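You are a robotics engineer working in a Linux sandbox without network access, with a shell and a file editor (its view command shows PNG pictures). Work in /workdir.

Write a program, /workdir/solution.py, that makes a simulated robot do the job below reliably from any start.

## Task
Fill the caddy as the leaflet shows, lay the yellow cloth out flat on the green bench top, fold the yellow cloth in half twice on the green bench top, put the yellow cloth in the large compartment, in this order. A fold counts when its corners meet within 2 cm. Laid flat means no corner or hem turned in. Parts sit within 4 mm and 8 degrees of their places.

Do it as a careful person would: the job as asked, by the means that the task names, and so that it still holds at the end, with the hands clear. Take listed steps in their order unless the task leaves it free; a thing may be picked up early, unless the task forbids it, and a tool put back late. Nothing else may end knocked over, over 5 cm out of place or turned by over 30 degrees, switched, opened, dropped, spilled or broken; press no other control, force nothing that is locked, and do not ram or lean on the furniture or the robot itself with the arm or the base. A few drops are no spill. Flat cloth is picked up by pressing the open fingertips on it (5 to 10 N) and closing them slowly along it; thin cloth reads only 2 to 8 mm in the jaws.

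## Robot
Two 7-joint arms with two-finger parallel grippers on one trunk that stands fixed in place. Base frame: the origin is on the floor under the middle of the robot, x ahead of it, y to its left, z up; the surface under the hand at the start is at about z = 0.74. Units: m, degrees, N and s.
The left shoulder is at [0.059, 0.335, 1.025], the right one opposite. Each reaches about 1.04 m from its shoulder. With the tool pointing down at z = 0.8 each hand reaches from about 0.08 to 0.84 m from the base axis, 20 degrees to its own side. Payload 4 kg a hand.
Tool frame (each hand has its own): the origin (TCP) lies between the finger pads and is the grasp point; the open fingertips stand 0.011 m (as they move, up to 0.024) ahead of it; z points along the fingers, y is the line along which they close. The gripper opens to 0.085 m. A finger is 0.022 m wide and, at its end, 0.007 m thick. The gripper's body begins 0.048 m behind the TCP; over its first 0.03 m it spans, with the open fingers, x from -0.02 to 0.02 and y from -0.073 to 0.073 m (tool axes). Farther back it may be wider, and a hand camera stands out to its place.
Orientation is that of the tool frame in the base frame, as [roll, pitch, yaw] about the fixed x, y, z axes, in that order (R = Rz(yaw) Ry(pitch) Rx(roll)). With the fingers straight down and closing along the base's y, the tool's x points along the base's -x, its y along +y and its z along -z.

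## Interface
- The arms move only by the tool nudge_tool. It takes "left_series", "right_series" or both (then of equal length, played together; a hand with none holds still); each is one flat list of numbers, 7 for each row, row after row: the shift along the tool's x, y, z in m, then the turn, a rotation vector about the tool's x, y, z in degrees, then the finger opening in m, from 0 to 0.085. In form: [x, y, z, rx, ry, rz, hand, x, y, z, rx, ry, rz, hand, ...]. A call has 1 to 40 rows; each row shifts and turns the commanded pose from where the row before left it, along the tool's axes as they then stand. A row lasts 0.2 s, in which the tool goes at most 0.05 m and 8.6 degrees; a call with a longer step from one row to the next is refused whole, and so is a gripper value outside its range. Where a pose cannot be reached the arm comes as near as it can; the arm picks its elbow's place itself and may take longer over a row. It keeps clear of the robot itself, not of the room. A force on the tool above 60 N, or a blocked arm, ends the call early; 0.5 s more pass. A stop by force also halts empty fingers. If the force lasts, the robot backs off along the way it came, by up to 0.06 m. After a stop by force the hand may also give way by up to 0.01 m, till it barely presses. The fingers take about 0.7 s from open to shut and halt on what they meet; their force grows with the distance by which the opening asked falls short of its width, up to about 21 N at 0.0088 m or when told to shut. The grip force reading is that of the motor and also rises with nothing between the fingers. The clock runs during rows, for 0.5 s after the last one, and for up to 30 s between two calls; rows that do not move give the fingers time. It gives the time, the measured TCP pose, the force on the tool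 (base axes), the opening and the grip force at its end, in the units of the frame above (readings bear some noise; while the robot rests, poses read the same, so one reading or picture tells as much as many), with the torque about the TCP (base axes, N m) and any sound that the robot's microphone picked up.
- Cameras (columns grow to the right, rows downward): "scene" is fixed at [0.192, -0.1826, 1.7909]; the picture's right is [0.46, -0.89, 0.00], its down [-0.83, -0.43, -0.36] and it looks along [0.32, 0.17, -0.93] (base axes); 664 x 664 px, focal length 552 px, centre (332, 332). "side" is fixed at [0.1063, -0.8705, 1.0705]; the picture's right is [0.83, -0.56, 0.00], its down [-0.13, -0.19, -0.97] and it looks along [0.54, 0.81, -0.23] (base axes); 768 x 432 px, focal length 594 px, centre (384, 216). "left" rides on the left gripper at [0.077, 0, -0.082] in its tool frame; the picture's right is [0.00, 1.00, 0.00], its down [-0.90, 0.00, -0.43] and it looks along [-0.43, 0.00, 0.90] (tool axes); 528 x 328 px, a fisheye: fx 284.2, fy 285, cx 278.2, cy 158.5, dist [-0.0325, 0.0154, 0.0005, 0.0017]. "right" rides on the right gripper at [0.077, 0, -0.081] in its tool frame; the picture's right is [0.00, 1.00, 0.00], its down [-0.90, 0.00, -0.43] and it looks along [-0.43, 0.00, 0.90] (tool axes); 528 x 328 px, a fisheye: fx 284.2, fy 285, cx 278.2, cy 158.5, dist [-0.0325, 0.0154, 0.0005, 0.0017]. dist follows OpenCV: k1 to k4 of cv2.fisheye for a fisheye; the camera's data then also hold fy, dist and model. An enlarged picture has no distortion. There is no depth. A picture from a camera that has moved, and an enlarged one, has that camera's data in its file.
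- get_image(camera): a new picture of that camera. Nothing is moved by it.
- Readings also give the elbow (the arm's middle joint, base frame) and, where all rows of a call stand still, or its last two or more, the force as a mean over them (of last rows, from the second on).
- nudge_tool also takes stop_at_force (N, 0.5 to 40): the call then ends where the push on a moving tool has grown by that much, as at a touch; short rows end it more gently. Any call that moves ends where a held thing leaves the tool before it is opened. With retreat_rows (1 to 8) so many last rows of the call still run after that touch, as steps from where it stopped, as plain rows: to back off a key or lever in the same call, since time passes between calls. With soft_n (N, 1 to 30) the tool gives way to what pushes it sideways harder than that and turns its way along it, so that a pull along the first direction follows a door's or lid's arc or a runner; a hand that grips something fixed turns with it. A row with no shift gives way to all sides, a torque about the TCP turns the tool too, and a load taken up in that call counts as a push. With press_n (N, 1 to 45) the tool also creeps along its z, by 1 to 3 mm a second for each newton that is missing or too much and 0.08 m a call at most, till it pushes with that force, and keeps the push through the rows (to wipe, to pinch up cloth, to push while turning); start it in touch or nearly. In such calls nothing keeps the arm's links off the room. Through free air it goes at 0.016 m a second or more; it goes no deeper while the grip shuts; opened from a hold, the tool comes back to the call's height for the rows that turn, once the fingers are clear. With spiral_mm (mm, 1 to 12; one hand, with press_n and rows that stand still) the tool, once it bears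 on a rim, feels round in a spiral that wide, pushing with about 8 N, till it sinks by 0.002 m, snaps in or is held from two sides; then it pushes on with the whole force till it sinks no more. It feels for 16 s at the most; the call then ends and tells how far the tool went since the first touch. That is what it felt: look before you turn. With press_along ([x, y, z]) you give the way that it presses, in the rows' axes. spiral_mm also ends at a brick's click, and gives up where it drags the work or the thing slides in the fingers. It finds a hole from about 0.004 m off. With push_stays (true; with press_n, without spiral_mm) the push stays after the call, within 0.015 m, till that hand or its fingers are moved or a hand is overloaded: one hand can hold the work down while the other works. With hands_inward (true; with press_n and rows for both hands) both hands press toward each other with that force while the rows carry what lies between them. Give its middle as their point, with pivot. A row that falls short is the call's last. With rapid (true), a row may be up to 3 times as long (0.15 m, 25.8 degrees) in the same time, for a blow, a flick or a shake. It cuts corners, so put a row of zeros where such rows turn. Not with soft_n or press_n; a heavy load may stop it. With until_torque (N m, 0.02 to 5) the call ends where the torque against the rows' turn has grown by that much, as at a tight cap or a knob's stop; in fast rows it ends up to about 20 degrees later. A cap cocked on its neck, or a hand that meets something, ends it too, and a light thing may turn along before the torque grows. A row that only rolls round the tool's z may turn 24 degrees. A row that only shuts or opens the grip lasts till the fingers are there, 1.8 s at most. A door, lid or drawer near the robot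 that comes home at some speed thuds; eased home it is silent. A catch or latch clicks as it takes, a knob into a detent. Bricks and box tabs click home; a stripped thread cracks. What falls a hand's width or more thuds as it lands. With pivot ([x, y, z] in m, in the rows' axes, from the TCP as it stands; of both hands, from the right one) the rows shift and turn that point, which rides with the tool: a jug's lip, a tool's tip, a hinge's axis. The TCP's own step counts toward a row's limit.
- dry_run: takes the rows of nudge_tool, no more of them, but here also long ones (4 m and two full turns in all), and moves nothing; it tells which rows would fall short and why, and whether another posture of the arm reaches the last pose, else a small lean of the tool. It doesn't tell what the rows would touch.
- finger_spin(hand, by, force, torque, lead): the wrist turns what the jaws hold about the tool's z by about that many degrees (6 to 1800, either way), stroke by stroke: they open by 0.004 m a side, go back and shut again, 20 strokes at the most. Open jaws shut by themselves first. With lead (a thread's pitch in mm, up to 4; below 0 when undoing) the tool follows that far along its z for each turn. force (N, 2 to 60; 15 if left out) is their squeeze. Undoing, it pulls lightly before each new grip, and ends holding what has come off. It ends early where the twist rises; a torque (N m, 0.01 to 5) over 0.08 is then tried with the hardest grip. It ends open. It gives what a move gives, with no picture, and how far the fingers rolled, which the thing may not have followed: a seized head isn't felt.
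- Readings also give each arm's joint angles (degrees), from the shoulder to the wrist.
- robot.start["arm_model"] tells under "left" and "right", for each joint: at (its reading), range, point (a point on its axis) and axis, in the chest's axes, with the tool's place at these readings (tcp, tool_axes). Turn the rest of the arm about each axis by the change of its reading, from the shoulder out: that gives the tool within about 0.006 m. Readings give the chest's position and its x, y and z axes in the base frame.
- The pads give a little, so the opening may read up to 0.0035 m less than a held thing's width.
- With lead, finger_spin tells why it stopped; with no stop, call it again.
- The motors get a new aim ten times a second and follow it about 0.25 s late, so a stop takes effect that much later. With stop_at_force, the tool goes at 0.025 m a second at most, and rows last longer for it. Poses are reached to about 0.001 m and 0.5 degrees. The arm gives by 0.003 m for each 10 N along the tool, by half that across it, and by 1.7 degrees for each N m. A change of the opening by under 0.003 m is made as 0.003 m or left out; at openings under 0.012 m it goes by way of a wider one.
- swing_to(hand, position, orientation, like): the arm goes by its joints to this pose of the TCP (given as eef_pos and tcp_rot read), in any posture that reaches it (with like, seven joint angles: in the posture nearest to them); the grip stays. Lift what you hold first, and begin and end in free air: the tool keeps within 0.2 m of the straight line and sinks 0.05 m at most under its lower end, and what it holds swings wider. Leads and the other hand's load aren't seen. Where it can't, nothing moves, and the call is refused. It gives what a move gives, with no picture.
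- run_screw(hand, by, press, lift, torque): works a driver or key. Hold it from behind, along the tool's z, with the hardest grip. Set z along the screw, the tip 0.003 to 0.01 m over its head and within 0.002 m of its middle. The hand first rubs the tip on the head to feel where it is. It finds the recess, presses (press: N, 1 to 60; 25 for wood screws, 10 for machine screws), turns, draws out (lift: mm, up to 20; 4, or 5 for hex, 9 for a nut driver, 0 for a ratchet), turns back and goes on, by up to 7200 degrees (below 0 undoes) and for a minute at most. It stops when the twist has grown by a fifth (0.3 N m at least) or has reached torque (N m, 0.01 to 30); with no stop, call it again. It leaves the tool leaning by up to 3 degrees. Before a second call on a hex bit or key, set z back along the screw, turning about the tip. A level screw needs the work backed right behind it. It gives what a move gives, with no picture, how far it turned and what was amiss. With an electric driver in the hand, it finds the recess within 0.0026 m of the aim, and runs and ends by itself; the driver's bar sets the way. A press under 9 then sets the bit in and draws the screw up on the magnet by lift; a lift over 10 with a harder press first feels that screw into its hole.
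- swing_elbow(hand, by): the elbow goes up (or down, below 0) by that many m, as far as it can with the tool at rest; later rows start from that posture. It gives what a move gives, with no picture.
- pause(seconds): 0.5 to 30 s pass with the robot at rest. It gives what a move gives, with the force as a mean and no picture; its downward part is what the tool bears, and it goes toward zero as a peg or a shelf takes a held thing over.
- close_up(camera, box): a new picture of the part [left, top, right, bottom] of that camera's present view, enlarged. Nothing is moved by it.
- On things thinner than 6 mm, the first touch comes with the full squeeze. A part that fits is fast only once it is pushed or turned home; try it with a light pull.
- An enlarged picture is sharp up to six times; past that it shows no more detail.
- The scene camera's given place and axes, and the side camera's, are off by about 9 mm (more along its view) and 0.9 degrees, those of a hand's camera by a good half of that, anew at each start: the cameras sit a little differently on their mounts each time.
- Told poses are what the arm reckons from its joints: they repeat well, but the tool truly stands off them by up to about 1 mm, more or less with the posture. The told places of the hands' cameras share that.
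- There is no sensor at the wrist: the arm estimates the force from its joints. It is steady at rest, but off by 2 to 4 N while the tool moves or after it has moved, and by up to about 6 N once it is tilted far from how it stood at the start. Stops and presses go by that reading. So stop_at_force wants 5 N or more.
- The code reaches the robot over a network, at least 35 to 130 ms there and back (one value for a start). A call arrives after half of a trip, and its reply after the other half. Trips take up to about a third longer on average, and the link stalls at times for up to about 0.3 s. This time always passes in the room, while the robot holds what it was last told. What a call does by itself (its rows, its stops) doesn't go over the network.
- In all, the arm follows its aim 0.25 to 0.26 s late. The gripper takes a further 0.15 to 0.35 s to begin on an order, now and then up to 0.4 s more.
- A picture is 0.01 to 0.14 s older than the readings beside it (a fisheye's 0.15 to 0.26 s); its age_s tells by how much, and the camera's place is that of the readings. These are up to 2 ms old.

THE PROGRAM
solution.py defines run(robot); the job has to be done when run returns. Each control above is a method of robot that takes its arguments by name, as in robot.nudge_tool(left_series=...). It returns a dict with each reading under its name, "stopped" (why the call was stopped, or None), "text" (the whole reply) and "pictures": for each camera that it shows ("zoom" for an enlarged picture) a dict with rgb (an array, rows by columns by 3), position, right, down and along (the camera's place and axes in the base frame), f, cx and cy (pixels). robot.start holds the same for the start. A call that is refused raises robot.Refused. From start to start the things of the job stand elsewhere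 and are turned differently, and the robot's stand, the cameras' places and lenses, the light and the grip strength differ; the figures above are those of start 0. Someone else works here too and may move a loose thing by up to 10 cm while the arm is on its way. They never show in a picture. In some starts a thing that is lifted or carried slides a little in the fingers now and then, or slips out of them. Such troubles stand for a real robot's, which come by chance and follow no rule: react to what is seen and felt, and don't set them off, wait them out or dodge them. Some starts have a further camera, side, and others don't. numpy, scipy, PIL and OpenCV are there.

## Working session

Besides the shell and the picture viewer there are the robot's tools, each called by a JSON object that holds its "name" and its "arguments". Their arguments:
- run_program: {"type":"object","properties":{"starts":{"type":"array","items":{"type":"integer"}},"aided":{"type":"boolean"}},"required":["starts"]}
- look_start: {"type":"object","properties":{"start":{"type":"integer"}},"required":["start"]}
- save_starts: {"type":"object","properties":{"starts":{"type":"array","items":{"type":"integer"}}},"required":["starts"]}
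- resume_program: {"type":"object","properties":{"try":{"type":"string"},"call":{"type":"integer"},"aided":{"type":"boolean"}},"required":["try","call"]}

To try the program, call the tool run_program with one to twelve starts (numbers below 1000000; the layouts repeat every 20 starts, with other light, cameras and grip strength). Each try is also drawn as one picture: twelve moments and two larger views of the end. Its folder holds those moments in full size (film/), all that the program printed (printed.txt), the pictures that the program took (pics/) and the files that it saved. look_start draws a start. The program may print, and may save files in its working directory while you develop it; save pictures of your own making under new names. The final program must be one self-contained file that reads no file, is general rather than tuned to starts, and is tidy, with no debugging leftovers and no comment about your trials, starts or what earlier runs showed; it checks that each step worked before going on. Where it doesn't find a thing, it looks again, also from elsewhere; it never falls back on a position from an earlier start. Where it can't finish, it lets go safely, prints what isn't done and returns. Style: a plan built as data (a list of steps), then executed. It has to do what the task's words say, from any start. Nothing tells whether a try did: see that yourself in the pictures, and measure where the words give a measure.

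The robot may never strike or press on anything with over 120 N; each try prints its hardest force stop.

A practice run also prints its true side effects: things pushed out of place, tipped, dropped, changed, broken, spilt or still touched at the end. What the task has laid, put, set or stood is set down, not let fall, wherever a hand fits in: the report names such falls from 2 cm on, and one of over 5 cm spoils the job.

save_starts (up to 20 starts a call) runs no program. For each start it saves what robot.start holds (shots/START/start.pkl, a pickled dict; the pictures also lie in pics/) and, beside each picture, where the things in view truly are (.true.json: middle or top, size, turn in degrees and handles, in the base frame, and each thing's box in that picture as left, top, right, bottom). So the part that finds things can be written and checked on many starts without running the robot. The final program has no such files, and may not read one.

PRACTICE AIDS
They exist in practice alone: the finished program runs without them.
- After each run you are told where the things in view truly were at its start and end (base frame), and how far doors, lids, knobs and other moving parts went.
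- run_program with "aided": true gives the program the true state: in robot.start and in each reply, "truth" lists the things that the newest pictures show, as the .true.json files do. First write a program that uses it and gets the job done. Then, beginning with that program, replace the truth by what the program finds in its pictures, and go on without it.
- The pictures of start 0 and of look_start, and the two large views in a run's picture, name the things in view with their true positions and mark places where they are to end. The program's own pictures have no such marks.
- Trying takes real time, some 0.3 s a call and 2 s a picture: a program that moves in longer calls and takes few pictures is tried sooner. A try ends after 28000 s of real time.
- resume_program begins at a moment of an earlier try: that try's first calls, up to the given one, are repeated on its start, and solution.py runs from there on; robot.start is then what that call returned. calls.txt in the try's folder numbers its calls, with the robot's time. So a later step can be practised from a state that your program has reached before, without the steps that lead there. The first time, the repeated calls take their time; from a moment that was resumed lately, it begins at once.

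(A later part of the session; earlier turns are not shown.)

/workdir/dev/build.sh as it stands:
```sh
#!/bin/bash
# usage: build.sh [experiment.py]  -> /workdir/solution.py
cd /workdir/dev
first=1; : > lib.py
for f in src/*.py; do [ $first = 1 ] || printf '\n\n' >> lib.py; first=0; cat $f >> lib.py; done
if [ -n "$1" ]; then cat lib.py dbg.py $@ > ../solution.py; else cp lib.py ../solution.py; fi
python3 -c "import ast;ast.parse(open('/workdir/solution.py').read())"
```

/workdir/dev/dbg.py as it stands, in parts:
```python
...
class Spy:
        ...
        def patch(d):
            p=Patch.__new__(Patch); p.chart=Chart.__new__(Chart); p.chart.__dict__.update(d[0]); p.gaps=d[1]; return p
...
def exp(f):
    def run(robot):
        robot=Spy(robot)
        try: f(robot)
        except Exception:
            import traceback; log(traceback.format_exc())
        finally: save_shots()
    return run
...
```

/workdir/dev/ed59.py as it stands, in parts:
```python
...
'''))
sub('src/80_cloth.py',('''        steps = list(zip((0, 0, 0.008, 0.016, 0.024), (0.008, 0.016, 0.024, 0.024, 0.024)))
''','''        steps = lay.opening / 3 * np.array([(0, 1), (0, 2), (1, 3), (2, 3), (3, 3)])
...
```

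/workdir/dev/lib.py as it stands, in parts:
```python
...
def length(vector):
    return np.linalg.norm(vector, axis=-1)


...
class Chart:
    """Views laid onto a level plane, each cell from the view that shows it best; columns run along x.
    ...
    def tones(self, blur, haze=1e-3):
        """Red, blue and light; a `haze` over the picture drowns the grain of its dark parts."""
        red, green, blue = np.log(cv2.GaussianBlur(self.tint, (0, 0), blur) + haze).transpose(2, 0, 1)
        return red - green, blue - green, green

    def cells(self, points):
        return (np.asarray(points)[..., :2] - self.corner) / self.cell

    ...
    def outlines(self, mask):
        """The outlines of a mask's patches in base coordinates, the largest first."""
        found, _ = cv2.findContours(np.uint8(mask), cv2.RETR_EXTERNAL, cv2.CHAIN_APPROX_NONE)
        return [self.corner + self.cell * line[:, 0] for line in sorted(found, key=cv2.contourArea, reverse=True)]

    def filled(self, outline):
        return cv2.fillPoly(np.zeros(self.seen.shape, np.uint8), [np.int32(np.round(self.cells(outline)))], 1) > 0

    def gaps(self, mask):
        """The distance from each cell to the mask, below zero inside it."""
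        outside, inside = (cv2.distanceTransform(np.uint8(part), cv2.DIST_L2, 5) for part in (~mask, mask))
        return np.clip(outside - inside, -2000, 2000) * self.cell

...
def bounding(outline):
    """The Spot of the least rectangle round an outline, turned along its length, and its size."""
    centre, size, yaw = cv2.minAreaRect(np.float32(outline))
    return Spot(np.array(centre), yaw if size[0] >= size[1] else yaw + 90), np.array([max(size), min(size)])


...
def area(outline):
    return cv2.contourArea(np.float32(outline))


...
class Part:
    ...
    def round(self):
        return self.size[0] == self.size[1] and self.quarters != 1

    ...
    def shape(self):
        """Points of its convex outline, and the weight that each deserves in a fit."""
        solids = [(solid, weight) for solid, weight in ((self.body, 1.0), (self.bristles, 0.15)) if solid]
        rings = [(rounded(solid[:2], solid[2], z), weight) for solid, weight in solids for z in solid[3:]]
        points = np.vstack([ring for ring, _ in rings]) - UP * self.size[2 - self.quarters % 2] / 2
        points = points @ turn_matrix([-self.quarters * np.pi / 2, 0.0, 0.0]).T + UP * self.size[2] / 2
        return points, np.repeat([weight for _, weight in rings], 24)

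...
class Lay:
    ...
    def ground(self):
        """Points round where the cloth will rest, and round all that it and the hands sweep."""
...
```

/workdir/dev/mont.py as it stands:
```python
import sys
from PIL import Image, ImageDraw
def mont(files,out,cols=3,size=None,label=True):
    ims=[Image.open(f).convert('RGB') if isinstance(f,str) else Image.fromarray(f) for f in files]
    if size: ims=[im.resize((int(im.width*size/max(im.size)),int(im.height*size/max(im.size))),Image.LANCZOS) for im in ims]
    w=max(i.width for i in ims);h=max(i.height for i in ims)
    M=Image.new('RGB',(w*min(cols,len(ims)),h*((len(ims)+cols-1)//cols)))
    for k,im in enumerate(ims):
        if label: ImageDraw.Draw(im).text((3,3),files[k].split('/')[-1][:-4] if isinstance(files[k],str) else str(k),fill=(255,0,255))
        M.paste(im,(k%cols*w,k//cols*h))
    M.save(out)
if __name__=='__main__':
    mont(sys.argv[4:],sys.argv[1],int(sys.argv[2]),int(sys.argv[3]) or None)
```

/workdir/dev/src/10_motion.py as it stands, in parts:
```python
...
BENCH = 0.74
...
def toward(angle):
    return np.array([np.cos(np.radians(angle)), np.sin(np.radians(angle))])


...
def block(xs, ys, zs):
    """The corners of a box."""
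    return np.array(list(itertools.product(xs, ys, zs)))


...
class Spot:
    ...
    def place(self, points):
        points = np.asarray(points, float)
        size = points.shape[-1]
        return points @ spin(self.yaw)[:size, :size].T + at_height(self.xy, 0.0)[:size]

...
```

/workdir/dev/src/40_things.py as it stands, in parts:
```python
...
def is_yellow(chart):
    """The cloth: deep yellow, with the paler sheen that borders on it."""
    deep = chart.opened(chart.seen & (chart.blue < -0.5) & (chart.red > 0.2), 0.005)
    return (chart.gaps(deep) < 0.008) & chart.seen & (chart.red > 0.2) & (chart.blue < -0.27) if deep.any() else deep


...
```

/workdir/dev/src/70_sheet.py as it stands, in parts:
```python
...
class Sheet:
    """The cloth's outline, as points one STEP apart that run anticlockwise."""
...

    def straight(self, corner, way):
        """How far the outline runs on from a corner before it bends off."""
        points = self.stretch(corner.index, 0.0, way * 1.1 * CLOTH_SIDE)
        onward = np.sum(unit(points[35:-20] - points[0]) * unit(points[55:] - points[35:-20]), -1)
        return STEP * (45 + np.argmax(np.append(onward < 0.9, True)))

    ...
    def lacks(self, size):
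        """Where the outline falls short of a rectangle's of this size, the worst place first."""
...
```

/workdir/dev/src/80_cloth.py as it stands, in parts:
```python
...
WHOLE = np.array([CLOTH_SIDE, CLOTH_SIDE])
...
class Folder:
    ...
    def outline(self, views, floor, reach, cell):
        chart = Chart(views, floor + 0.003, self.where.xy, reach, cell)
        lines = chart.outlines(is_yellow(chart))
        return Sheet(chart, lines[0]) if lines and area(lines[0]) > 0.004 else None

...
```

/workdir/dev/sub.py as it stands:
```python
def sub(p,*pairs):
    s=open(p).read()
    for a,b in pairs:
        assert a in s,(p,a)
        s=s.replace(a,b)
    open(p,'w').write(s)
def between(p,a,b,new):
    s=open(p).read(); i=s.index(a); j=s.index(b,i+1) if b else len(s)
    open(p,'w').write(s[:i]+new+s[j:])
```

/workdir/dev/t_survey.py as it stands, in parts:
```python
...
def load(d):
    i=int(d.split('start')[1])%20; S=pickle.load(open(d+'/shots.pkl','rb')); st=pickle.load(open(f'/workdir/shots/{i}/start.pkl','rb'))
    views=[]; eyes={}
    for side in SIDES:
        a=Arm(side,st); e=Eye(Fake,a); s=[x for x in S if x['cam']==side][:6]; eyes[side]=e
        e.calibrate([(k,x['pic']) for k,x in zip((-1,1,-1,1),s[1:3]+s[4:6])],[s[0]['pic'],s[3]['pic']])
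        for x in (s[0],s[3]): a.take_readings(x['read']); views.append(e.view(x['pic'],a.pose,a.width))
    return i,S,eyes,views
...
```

View /workdir/my/a.png

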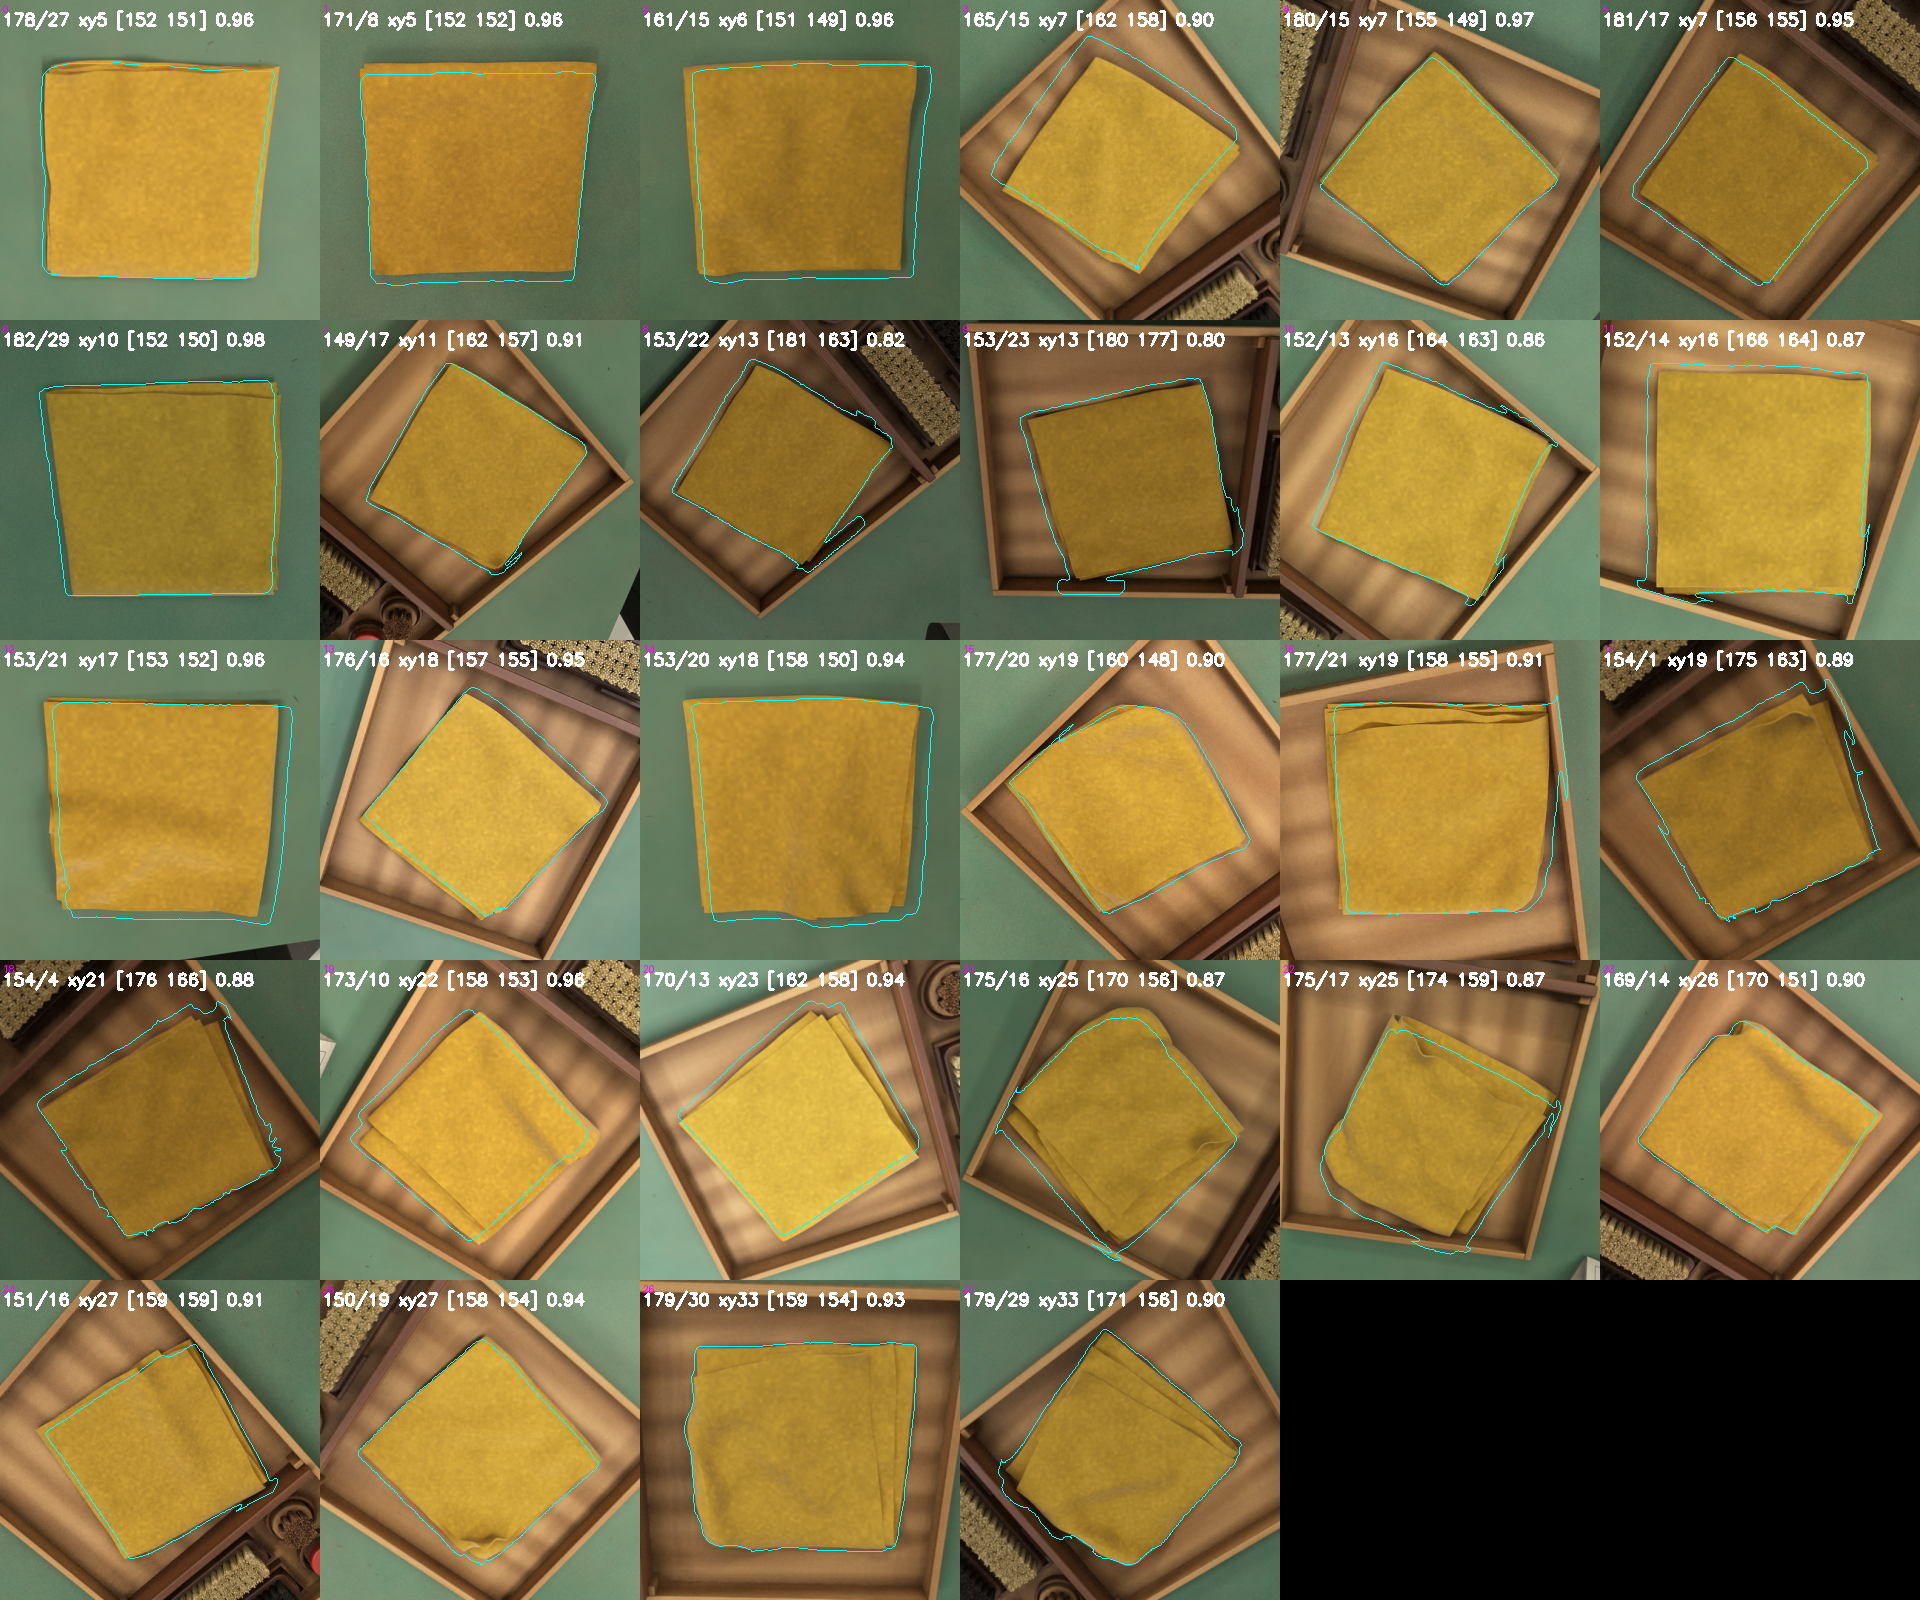

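```bash
cd /workdir/dev; grep -n "def is_yellow" -A8 src/*.py; cat > t_cad2.py <<'E'
import pickle,glob,numpy as np,sys,cv2
from lib import *
rows=[]
for d in sorted(sum((glob.glob('/workdir/runs/'+a) for a in ('150*','157*','158*','160*','161*','145*','151*')),[])):
    try: S,M=pickle.load(open(d+'/sheets.pkl','rb'))
    except Exception: continue
    for i,s in enumerate(S):
        t=s['truth']
        if not t: continue
        c=np.array(t['own_corners']); sp,size=bounding(s['line'])
        xy=max(length((p-r)[:2]) for p in c for r in c); d3=max(length(p-r) for p in c for r in c)
        if not (0.135<size.min() and size.max()<0.19) or xy>0.05 or c[:,2].min()<0.738: continue
        rows.append(dict(s,xy=xy,d3=d3,name='%s/%s/%d'%(d[14:17],d[-3:],i),caddy=c[:,1].mean()<-0.1 and c[:,2].min()>0.7455))
pickle.dump(rows,open('cache/stacks2.pkl','wb')); print(len(rows))
E
python3 t_cad2.py; cat > t_cad3.py <<'E'
import pickle,numpy as np,cv2
from lib import *
from mont import mont
rows=sorted([r for r in pickle.load(open('cache/stacks2.pkl','rb')) if r['caddy']],key=lambda r:r['xy'])
def chart_of(r):
    c=Chart.__new__(Chart); c.cell,c.corner,c.tint,c.seen=r['cell'],r['corner'],np.float32(r['tint']),r['seen']
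    c.points=c.corner+c.cell*np.dstack(np.meshgrid(np.arange(c.seen.shape[1]),np.arange(c.seen.shape[0]))); c.red,c.blue,c.light=c.tones(0.7); return c
if __name__=='__main__':
  out=[]
  for r in rows:
    c=chart_of(r); g=c.gaps(c.filled(r['line'])); inner=g<-0.02; ring=(g>0.006)&(g<0.014)
    print(r['name'],round(r['xy']*1000),*['%s %s'%(n,np.percentile(v[m],(5,50,95)).round(2)) for m in (inner,ring) for n,v in (('r',c.red),('b',c.blue))])
    if r['name'][4:] in ('153/22','154/1','152/14','179/29','175/17','165/15'):
        i,j=np.int32(c.cells(r['line'].mean(0))); sl=np.s_[j-130:j+130,i-130:i+130]
        out+=[np.uint8(np.clip(128+k*(v-np.median(v[inner])),0,255))[sl] for v,k in ((c.red,400),(c.blue,200),(c.light,120))]
  mont(out,'/workdir/my/a.png',6,260)
E
python3 t_cad3.py
```

```text
src/40_things.py:13:def is_yellow(chart):
src/40_things.py-14-    """The cloth: deep yellow, with the paler sheen that borders on it."""
src/40_things.py-15-    deep = chart.opened(chart.seen & (chart.blue < -0.5) & (chart.red > 0.2), 0.005)
src/40_things.py-16-    return (chart.gaps(deep) < 0.008) & chart.seen & (chart.red > 0.2) & (chart.blue < -0.27) if deep.any() else deep
src/40_things.py-17-
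src/40_things.py-18-
src/40_things.py-19-CADDY_SIZE = (0.22774, 0.34374)
src/40_things.py-20-CADDY_WALL = 0.00574
src/40_things.py-21-CADDY_FLOOR = BENCH + 0.006
124
150/165/15 7 r [0.45 0.46 0.47] b [-0.78 -0.76 -0.73] r [0.49 0.52 0.57] b [-0.26 -0.19 -0.15]
157/180/15 7 r [0.48 0.49 0.5 ] b [-0.8  -0.77 -0.68] r [0.5  0.52 0.58] b [-0.24 -0.17 -0.13]
145/149/17 11 r [0.46 0.46 0.47] b [-0.79 -0.77 -0.75] r [0.46 0.51 0.63] b [-0.4  -0.18 -0.14]
145/153/22 13 r [0.48 0.49 0.5 ] b [-0.84 -0.81 -0.76] r [0.02 0.53 0.57] b [-0.23 -0.17  0.01]
145/153/23 13 r [0.48 0.49 0.5 ] b [-0.84 -0.81 -0.77] r [0.02 0.53 0.7 ] b [-0.35 -0.18  0.01]
145/152/13 17 r [0.45 0.46 0.47] b [-0.78 -0.76 -0.75] r [0.03 0.49 0.57] b [-0.26 -0.17  0.01]
145/152/14 17 r [0.45 0.46 0.47] b [-0.78 -0.77 -0.75] r [0.03 0.5  0.57] b [-0.26 -0.18  0.01]
157/176/16 18 r [0.46 0.46 0.47] b [-0.76 -0.74 -0.7 ] r [0.48 0.51 0.58] b [-0.27 -0.16 -0.13]
157/177/20 19 r [0.44 0.46 0.48] b [-0.8  -0.76 -0.63] r [-0.01  0.51  0.61] b [-0.37 -0.18 -0.02]
157/177/21 19 r [0.44 0.45 0.47] b [-0.79 -0.76 -0.69] r [0.05 0.49 0.53] b [-0.21 -0.16  0.02]
161/154/1 20 r [0.5  0.51 0.52] b [-0.82 -0.8  -0.77] r [0.09 0.58 0.62] b [-0.3  -0.25 -0.06]
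158/154/4 21 r [0.51 0.52 0.52] b [-0.83 -0.81 -0.78] r [0.54 0.58 0.62] b [-0.31 -0.26 -0.21]
157/173/10 22 r [0.46 0.47 0.48] b [-0.78 -0.76 -0.68] r [0.48 0.51 0.55] b [-0.24 -0.18 -0.14]
150/170/13 23 r [0.4  0.41 0.42] b [-0.75 -0.73 -0.72] r [0.43 0.48 0.52] b [-0.2  -0.17 -0.15]
157/175/16 26 r [0.49 0.5  0.51] b [-0.81 -0.78 -0.73] r [0.03 0.54 0.58] b [-0.24 -0.18 -0.  ]
157/175/17 26 r [0.49 0.5  0.51] b [-0.78 -0.76 -0.68] r [0.3  0.55 0.6 ] b [-0.31 -0.21 -0.1 ]
150/169/14 26 r [0.48 0.49 0.5 ] b [-0.77 -0.75 -0.65] r [0.51 0.53 0.57] b [-0.23 -0.17 -0.13]
145/151/16 27 r [0.44 0.46 0.47] b [-0.8  -0.77 -0.66] r [0.44 0.5  0.72] b [-0.36 -0.19 -0.09]
145/150/19 27 r [0.4  0.42 0.44] b [-0.79 -0.76 -0.7 ] r [0.42 0.47 0.5 ] b [-0.2  -0.17 -0.14]
151/154/5 33 r [0.51 0.52 0.53] b [-0.84 -0.81 -0.78] r [0.51 0.58 0.62] b [-0.3  -0.25 -0.19]
157/179/30 33 r [0.48 0.48 0.49] b [-0.78 -0.77 -0.67] r [0.51 0.54 0.57] b [-0.24 -0.21 -0.17]
157/179/29 34 r [0.47 0.48 0.5 ] b [-0.8  -0.77 -0.69] r [0.5  0.55 0.72] b [-0.33 -0.21  0.02]
160/154/1 39 r [0.5  0.51 0.53] b [-0.83 -0.8  -0.7 ] r [0.54 0.57 0.64] b [-0.34 -0.25 -0.05]
145/154/21 46 r [0.5  0.51 0.53] b [-0.86 -0.8  -0.67] r [0.52 0.54 0.57] b [-0.2  -0.17 -0.1 ]Traceback (most recent call last):
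  File "/workdir/dev/t_cad3.py", line 16, in <module>
    mont(out,'/workdir/my/a.png',6,260)
    ~~~~^^^^^^^^^^^^^^^^^^^^^^^^^^^^^^^
  File "/workdir/dev/mont.py", line 9, in mont
    if label: ImageDraw.Draw(im).text((3,3),files[k].split('/')[-1][:-4] if isinstance(files[k],str) else str(k),fill=(255,0,255))
              ~~~~~~~~~~~~~~~~~~~~~~~^^^^^^^^^^^^^^^^^^^^^^^^^^^^^^^^^^^^^^^^^^^^^^^^^^^^^^^^^^^^^^^^^^^^^^^^^^^^^^^^^^^^^^^^^^^^^
    ink = getink(fill)
    ink, fill_ink = self._getink(fill)
                    ~~~~~~~~~~~~^^^^^^
    result_ink = self.draw.draw_ink(ink)
TypeError: color must be int or single-element tuple
```

View /workdir/my/a.png

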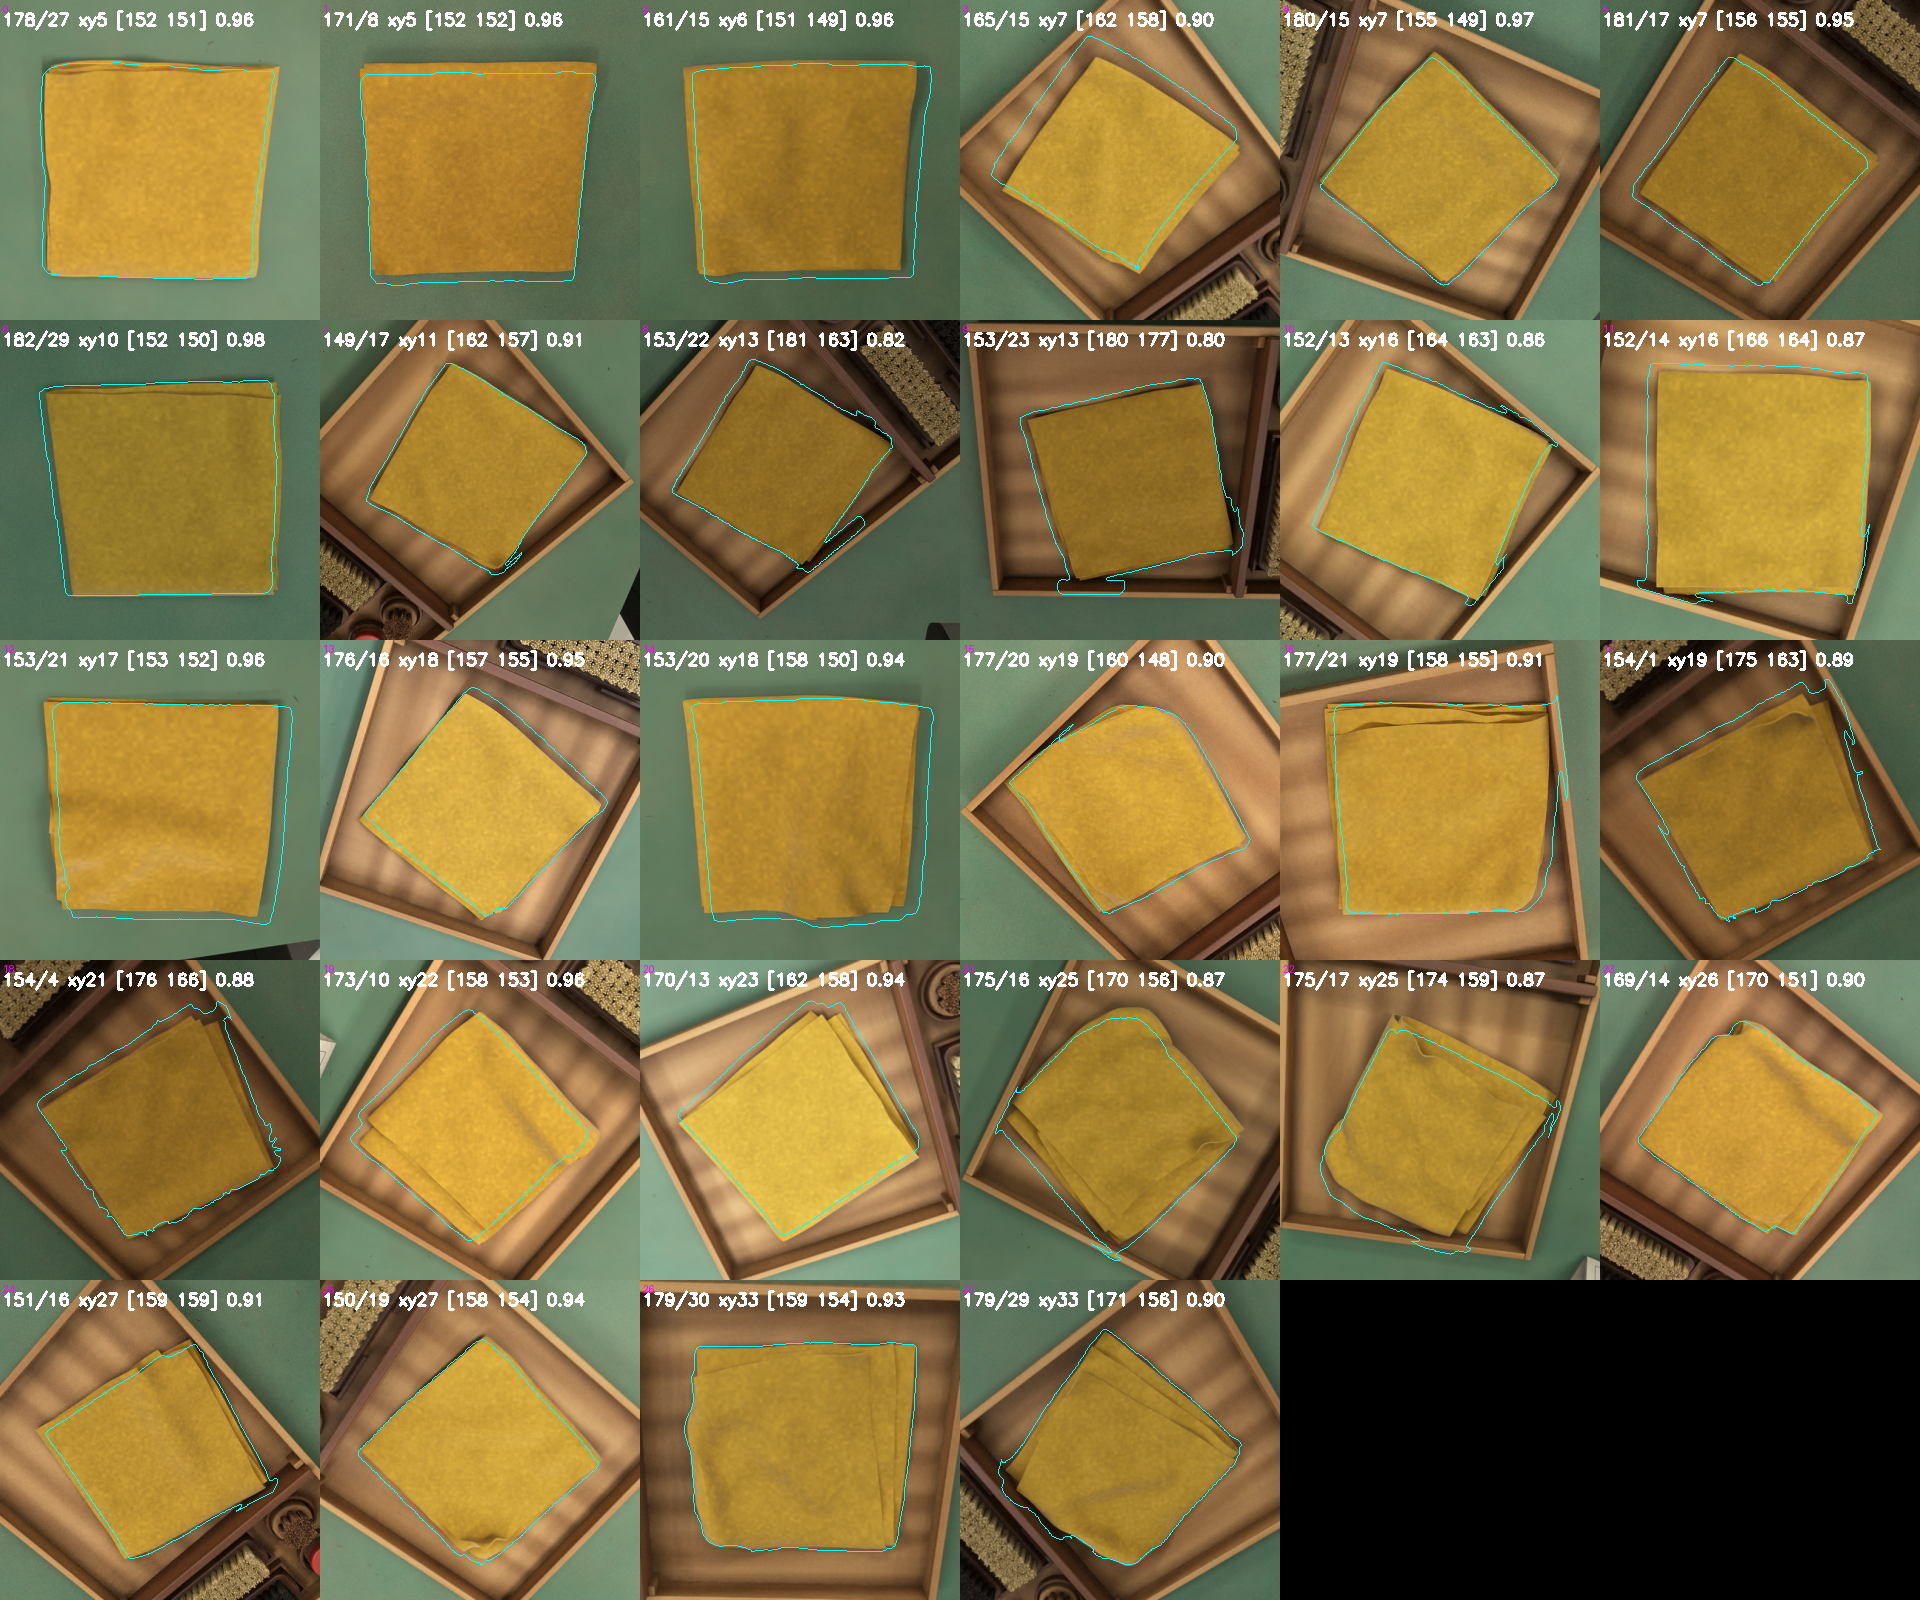

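```bash
cd /workdir/dev; cat > ed60.py <<'E'
from sub import *
sub('src/40_things.py',('''def is_yellow(chart):
    """The cloth: deep yellow, with the paler sheen that borders on it."""
''','''def is_yellow(chart, on_wood=False):
    """The cloth: deep yellow, with the paler sheen that borders on it where that can be told from the ground."""
'''),('''    return (chart.gaps(deep) < 0.008) & chart.seen & (chart.red > 0.2) & (chart.blue < -0.27) if deep.any() else deep
''','''    pale = chart.seen & (chart.red > 0.2) & (chart.blue < (-0.48 if on_wood else -0.27))
    return (chart.gaps(deep) < 0.008) & pale if deep.any() else deep
'''))
sub('src/80_cloth.py',('chart.outlines(is_yellow(chart))','chart.outlines(is_yellow(chart, floor > BENCH))'))
sub('src/70_sheet.py',('''    def straight(self, corner, way):''','''    def hem_within(self, point, inset):
        """How clearly, in units of the picture's grain, a hem shows near a point and this far within the outline."""
        offsets, inner = block(*[np.arange(-9, 10)] * 2, [0.0])[:, :2], self.patch.gaps < -inset
        strengths = []
        for angle in range(0, 180, 10):
            along, off = (np.float32(offsets @ toward(angle + turn)).reshape(19, 19) for turn in (0, 90))
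            bell = np.exp(-0.5 * ((along / 5) ** 2 + (off / 0.8) ** 2))
            line = bell * (np.average(off ** 2, weights=bell) - off ** 2)
            answers = [cv2.filter2D(self.chart.light, -1, kernel)[inner] for kernel in (line, bell * off)]
            strengths.append(np.hypot(*(answer / np.median(np.abs(answer)) for answer in answers)))
        near = length(self.chart.points[inner] - point) < 0.07
        return float(np.sort(np.max(strengths, 0) * near)[-6])

    def straight(self, corner, way):'''))
E
python3 ed60.py; ./build.sh; cat > t_cad4.py <<'E'
from t_cad3 import *
import time
rows=sorted(pickle.load(open('cache/stacks2.pkl','rb')),key=lambda r:(not r['caddy'],r['xy']))
for r in rows:
    if not r['caddy'] and r['name'][:3] not in('150','157','158'): continue
    c=chart_of(r); s=Sheet(c,c.outlines(is_yellow(c,r['caddy']))[0]); oc=np.array(r['truth']['own_corners'])[:,:2].mean(0)
    tips=s.spot.place(block((-.5,.5),(-.5,.5),[0.0])[:,:2]*s.size); tip=tips[np.argmin(length(tips-oc))]
    t=time.time(); h=[s.hem_within(tip,k) for k in (0.012,0.014,0.016,0.018)]
    print('C' if r['caddy'] else ' ','%-11s'%r['name'],'%2d %2d'%(round(r['xy']*1000),round(r['d3']*1000)),(s.size*1000).round(),'%.3f'%(area(s.line)/s.size.prod()),'lack %2d'%(1000*s.lacks(WHOLE/2)[0].depth),'tip %2d'%(1000*length(s.line-tip).min()),'area %.3f'%(4*s.cover),*['%5.1f'%v for v in h])
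print(time.time()-t)
E
python3 t_cad4.py
```

```text
C 150/165/15   7 11 [155. 153.] 0.933 lack  7 tip  4 area 1.032 336.0 336.0 336.0 336.0
C 157/180/15   7 11 [153. 147.] 0.967 lack  3 tip  4 area 1.011  92.2  92.2  92.2  92.2
C 145/149/17  11 21 [160. 153.] 0.911 lack  3 tip  6 area 1.039 268.6 268.6 268.6 268.6
C 145/153/22  13 22 [180. 158.] 0.824 lack  2 tip 14 area 1.093 307.6 307.6 307.6 307.6
C 145/153/23  13 22 [178. 169.] 0.803 lack  0 tip 12 area 1.128 286.2 286.2 286.2 286.2
C 145/152/13  17 20 [160. 148.] 0.931 lack  2 tip  5 area 1.029 394.6 394.6 394.6 394.6
C 145/152/14  17 20 [160. 151.] 0.940 lack  0 tip  4 area 1.056 394.2 394.2 394.2 394.2
C 157/176/16  18 21 [155. 152.] 0.951 lack  5 tip  8 area 1.048 308.2 308.2 308.2 308.2
C 157/177/20  19 21 [152. 145.] 0.921 lack 22 tip  7 area 0.949 136.7 136.7 136.7 136.7
C 157/177/21  19 21 [151. 149.] 0.955 lack 11 tip  5 area 1.002 215.1 215.1 215.1 215.1
C 161/154/1   20 32 [162. 153.] 0.927 lack  2 tip 13 area 1.072 140.9 140.9 140.9 140.9
C 158/154/4   21 21 [162. 154.] 0.930 lack  2 tip 13 area 1.084 152.3 152.3 152.3 152.3
C 157/173/10  22 25 [156. 151.] 0.954 lack  3 tip  4 area 1.045 264.2 264.2 264.2 264.2
C 150/170/13  23 23 [160. 156.] 0.933 lack  3 tip 14 area 1.079 318.2 318.2 318.2 318.2
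C 157/175/16  26 27 [162. 147.] 0.927 lack 10 tip  4 area 1.030 302.2 302.2 302.2 302.2
C 157/175/17  26 27 [164. 150.] 0.917 lack  8 tip  4 area 1.052 334.3 334.3 334.3 334.3
C 150/169/14  26 26 [167. 149.] 0.903 lack 10 tip 14 area 1.046 239.2 239.2 239.2 239.2
C 145/151/16  27 27 [152. 151.] 0.957 lack  4 tip  7 area 1.021 270.2 270.2 270.2 270.2
C 145/150/19  27 39 [155. 151.] 0.935 lack  6 tip 12 area 1.024 162.5 162.5 162.5 162.5
C 151/154/5   33 40 [159. 154.] 0.917 lack  4 tip 12 area 1.050 210.9 210.9 210.9 210.9
C 157/179/30  33 37 [156. 150.] 0.931 lack  6 tip  3 area 1.015 167.7 167.7 167.7 167.7
C 157/179/29  34 37 [163. 149.] 0.921 lack  6 tip  2 area 1.043 177.3 177.3 177.3 177.3
C 160/154/1   39 44 [168. 154.] 0.842 lack 15 tip 20 area 1.016 259.7 259.7 259.7 259.7
C 145/154/21  46 54 [149. 147.] 0.939 lack 12 tip  3 area 0.956 358.8 358.8 358.8 358.8
  157/178/27   5 11 [152. 151.] 0.956 lack  4 tip  8 area 1.023 362.0 362.0 362.0 362.0
  150/171/11   5  7 [153. 151.] 0.980 lack  0 tip  4 area 1.054  79.8  79.8  79.8  79.8
  150/171/13   5  8 [153. 151.] 0.965 lack  4 tip  3 area 1.034  80.9  80.9  80.9  80.9
  157/180/14   6  9 [156. 151.] 0.957 lack  0 tip  7 area 1.052 107.2 107.2 107.2 107.2
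  150/171/8    6 14 [152. 152.] 0.963 lack  1 tip  4 area 1.035  53.0  53.0  53.0  53.0
  150/161/15   6  9 [151. 149.] 0.962 lack  2 tip  3 area 1.008  74.2  74.2  74.2  74.2
  150/171/14   6  8 [153. 151.] 0.957 lack  6 tip  3 area 1.027  76.2  76.2  76.2  76.2
  150/171/16   6  8 [152. 151.] 0.956 lack  4 tip  3 area 1.024  73.8  73.8  73.8  73.8
  150/171/17   6  7 [152. 151.] 0.955 lack  6 tip  3 area 1.026  67.7  67.7  67.7  67.7
  150/171/15   6  8 [152. 151.] 0.963 lack  4 tip  3 area 1.029  70.5  70.5  70.5  70.5
  150/171/12   6  8 [152. 149.] 0.977 lack  3 tip  3 area 1.031  78.2  78.2  78.2  78.2
  157/178/29   6  9 [152. 151.] 0.963 lack  1 tip  5 area 1.034  96.9  96.9  96.9  96.9
  157/181/17   8  8 [156. 155.] 0.950 lack  1 tip  5 area 1.070 106.7 106.7 106.7 106.7
  157/180/12   8 14 [153. 151.] 0.961 lack  2 tip  6 area 1.031 311.1 311.1 311.1 311.1
  150/165/14   9 13 [153. 153.] 0.962 lack  1 tip  3 area 1.050  89.0  89.0  89.0  89.0
  150/169/11  10 14 [152. 152.] 0.950 lack  6 tip  9 area 1.023 172.2 172.2 172.2 172.2
  157/177/17  10 12 [150. 149.] 0.978 lack  4 tip  6 area 1.015 198.6 198.6 198.6 198.6
  157/182/29  10 11 [152. 150.] 0.977 lack  1 tip  5 area 1.037 191.1 191.1 191.1 191.1
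  150/169/13  10 12 [153. 151.] 0.964 lack  2 tip  6 area 1.034  95.3  95.3  95.3  95.3
  150/168/23  10 23 [152. 149.] 0.950 lack  3 tip  4 area 1.006  57.3  57.3  57.3  57.3
  157/173/7   10 16 [154. 154.] 0.951 lack  2 tip  8 area 1.051 181.6 181.6 181.6 181.6
  150/165/12  11 23 [156. 152.] 0.937 lack  6 tip 11 area 1.034 110.0 110.0 110.0 110.0
  157/181/14  11 15 [155. 155.] 0.954 lack  2 tip  9 area 1.066 187.1 187.1 187.1 187.1
  157/181/16  12 12 [158. 153.] 0.961 lack  2 tip  7 area 1.080 166.2 166.2 166.2 166.2
  157/173/9   12 16 [154. 152.] 0.961 lack  2 tip  6 area 1.047  98.7  98.7  98.7  98.7
  150/163/15  12 13 [152. 149.] 0.956 lack  5 tip  7 area 1.004 113.8 113.8 113.8 113.8
  157/179/11  13 14 [151. 150.] 0.961 lack  1 tip  3 area 1.014 123.5 123.5 123.5 123.5
  150/163/16  13 13 [149. 147.] 0.953 lack 17 tip  8 area 0.973 125.4 125.4 125.4 125.4
  150/163/17  13 13 [149. 147.] 0.957 lack 16 tip  7 area 0.976 119.9 119.9 119.9 119.9
  157/177/19  13 14 [150. 149.] 0.968 lack  4 tip  6 area 1.012 107.3 107.3 107.3 107.3
  157/175/15  14 16 [151. 150.] 0.973 lack  4 tip  7 area 1.023 256.8 256.8 256.8 256.8
  157/175/12  14 18 [152. 150.] 0.960 lack  5 tip  8 area 1.023 260.9 260.9 260.9 260.9
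  157/172/27  15 19 [155. 152.] 0.939 lack  5 tip 10 area 1.034  95.8  95.8  95.8  95.8
  150/170/10  15 21 [156. 152.] 0.954 lack  2 tip  9 area 1.052 325.7 325.7 325.7 325.7
  157/182/12  15 16 [153. 151.] 0.966 lack  3 tip  8 area 1.041  70.7  70.7  70.7  70.7
  158/154/3   16 16 [156. 153.] 0.945 lack  0 tip  5 area 1.054  62.8  62.8  62.8  62.8
  158/154/1   16 30 [155. 151.] 0.961 lack  4 tip 10 area 1.048 161.3 161.3 161.3 161.3
  158/154/0   16 31 [155. 152.] 0.960 lack  4 tip 11 area 1.053 216.6 216.6 216.6 216.6
  150/163/13  17 26 [152. 149.] 0.946 lack  6 tip  8 area 1.003 152.3 152.3 152.3 152.3
  157/176/15  18 19 [154. 151.] 0.972 lack  4 tip  8 area 1.048 143.7 143.7 143.7 143.7
  150/170/12  19 19 [156. 152.] 0.958 lack  2 tip  7 area 1.056  79.9  79.9  79.9  79.9
  150/168/11  19 25 [155. 152.] 0.916 lack  8 tip 12 area 1.008  62.3  62.3  62.3  62.3
  150/168/12  19 25 [157. 154.] 0.915 lack  7 tip 15 area 1.033 124.2 124.2 124.2 124.2
  157/172/25  20 25 [154. 153.] 0.938 lack  4 tip  9 area 1.030 345.6 345.6 345.6 345.6
  157/174/20  20 20 [151. 151.] 0.968 lack  2 tip  6 area 1.028  73.3  73.3  73.3  73.3
  157/174/18  21 25 [154. 151.] 0.964 lack  2 tip  7 area 1.044 206.8 206.8 206.8 206.8
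  157/179/27  23 30 [156. 151.] 0.939 lack  7 tip  7 area 1.034  74.1  74.1  74.1  74.1
  157/182/10  23 30 [152. 151.] 0.969 lack  2 tip  5 area 1.035 170.9 170.9 170.9 170.9
  157/179/28  23 29 [155. 149.] 0.951 lack  3 tip  5 area 1.026  66.6  66.6  66.6  66.6
  157/179/25  25 30 [153. 151.] 0.960 lack  3 tip  4 area 1.029 162.2 162.2 162.2 162.2
  150/164/14  26 27 [160. 151.] 0.910 lack  5 tip 15 area 1.023 139.4 139.4 139.4 139.4
  150/164/15  26 27 [156. 153.] 0.904 lack  6 tip 14 area 1.006 287.6 287.6 287.6 287.6
  150/160/19  28 29 [155. 152.] 0.921 lack  9 tip 13 area 1.012 184.2 184.2 184.2 184.2
  150/160/20  28 29 [151. 149.] 0.946 lack  7 tip  9 area 0.995 318.4 318.4 318.4 318.4
  150/168/27  29 29 [156. 155.] 0.893 lack 15 tip 17 area 1.001 187.4 187.4 187.4 187.4
  150/162/24  31 33 [155. 148.] 0.943 lack  6 tip 11 area 1.009  53.7  53.7  53.7  53.7
  157/178/15  31 33 [163. 153.] 0.945 lack  4 tip 12 area 1.099 268.9 268.9 268.9 268.9
  157/178/16  31 33 [163. 154.] 0.940 lack  0 tip  7 area 1.104 150.4 150.4 150.4 150.4
  150/171/19  31 32 [156. 150.] 0.963 lack  4 tip 10 area 1.050  78.3  78.3  78.3  78.3
  150/168/28  35 35 [155. 146.] 0.785 lack 42 tip 21 area 0.830 161.3 161.3 161.3 161.3
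  157/176/13  44 46 [156. 154.] 0.955 lack  5 tip 12 area 1.068 243.9 243.9 243.9 243.9
  150/160/21  45 45 [160. 150.] 0.881 lack 13 tip 14 area 0.983 454.0 454.0 454.0 454.0
6.272866249084473
```

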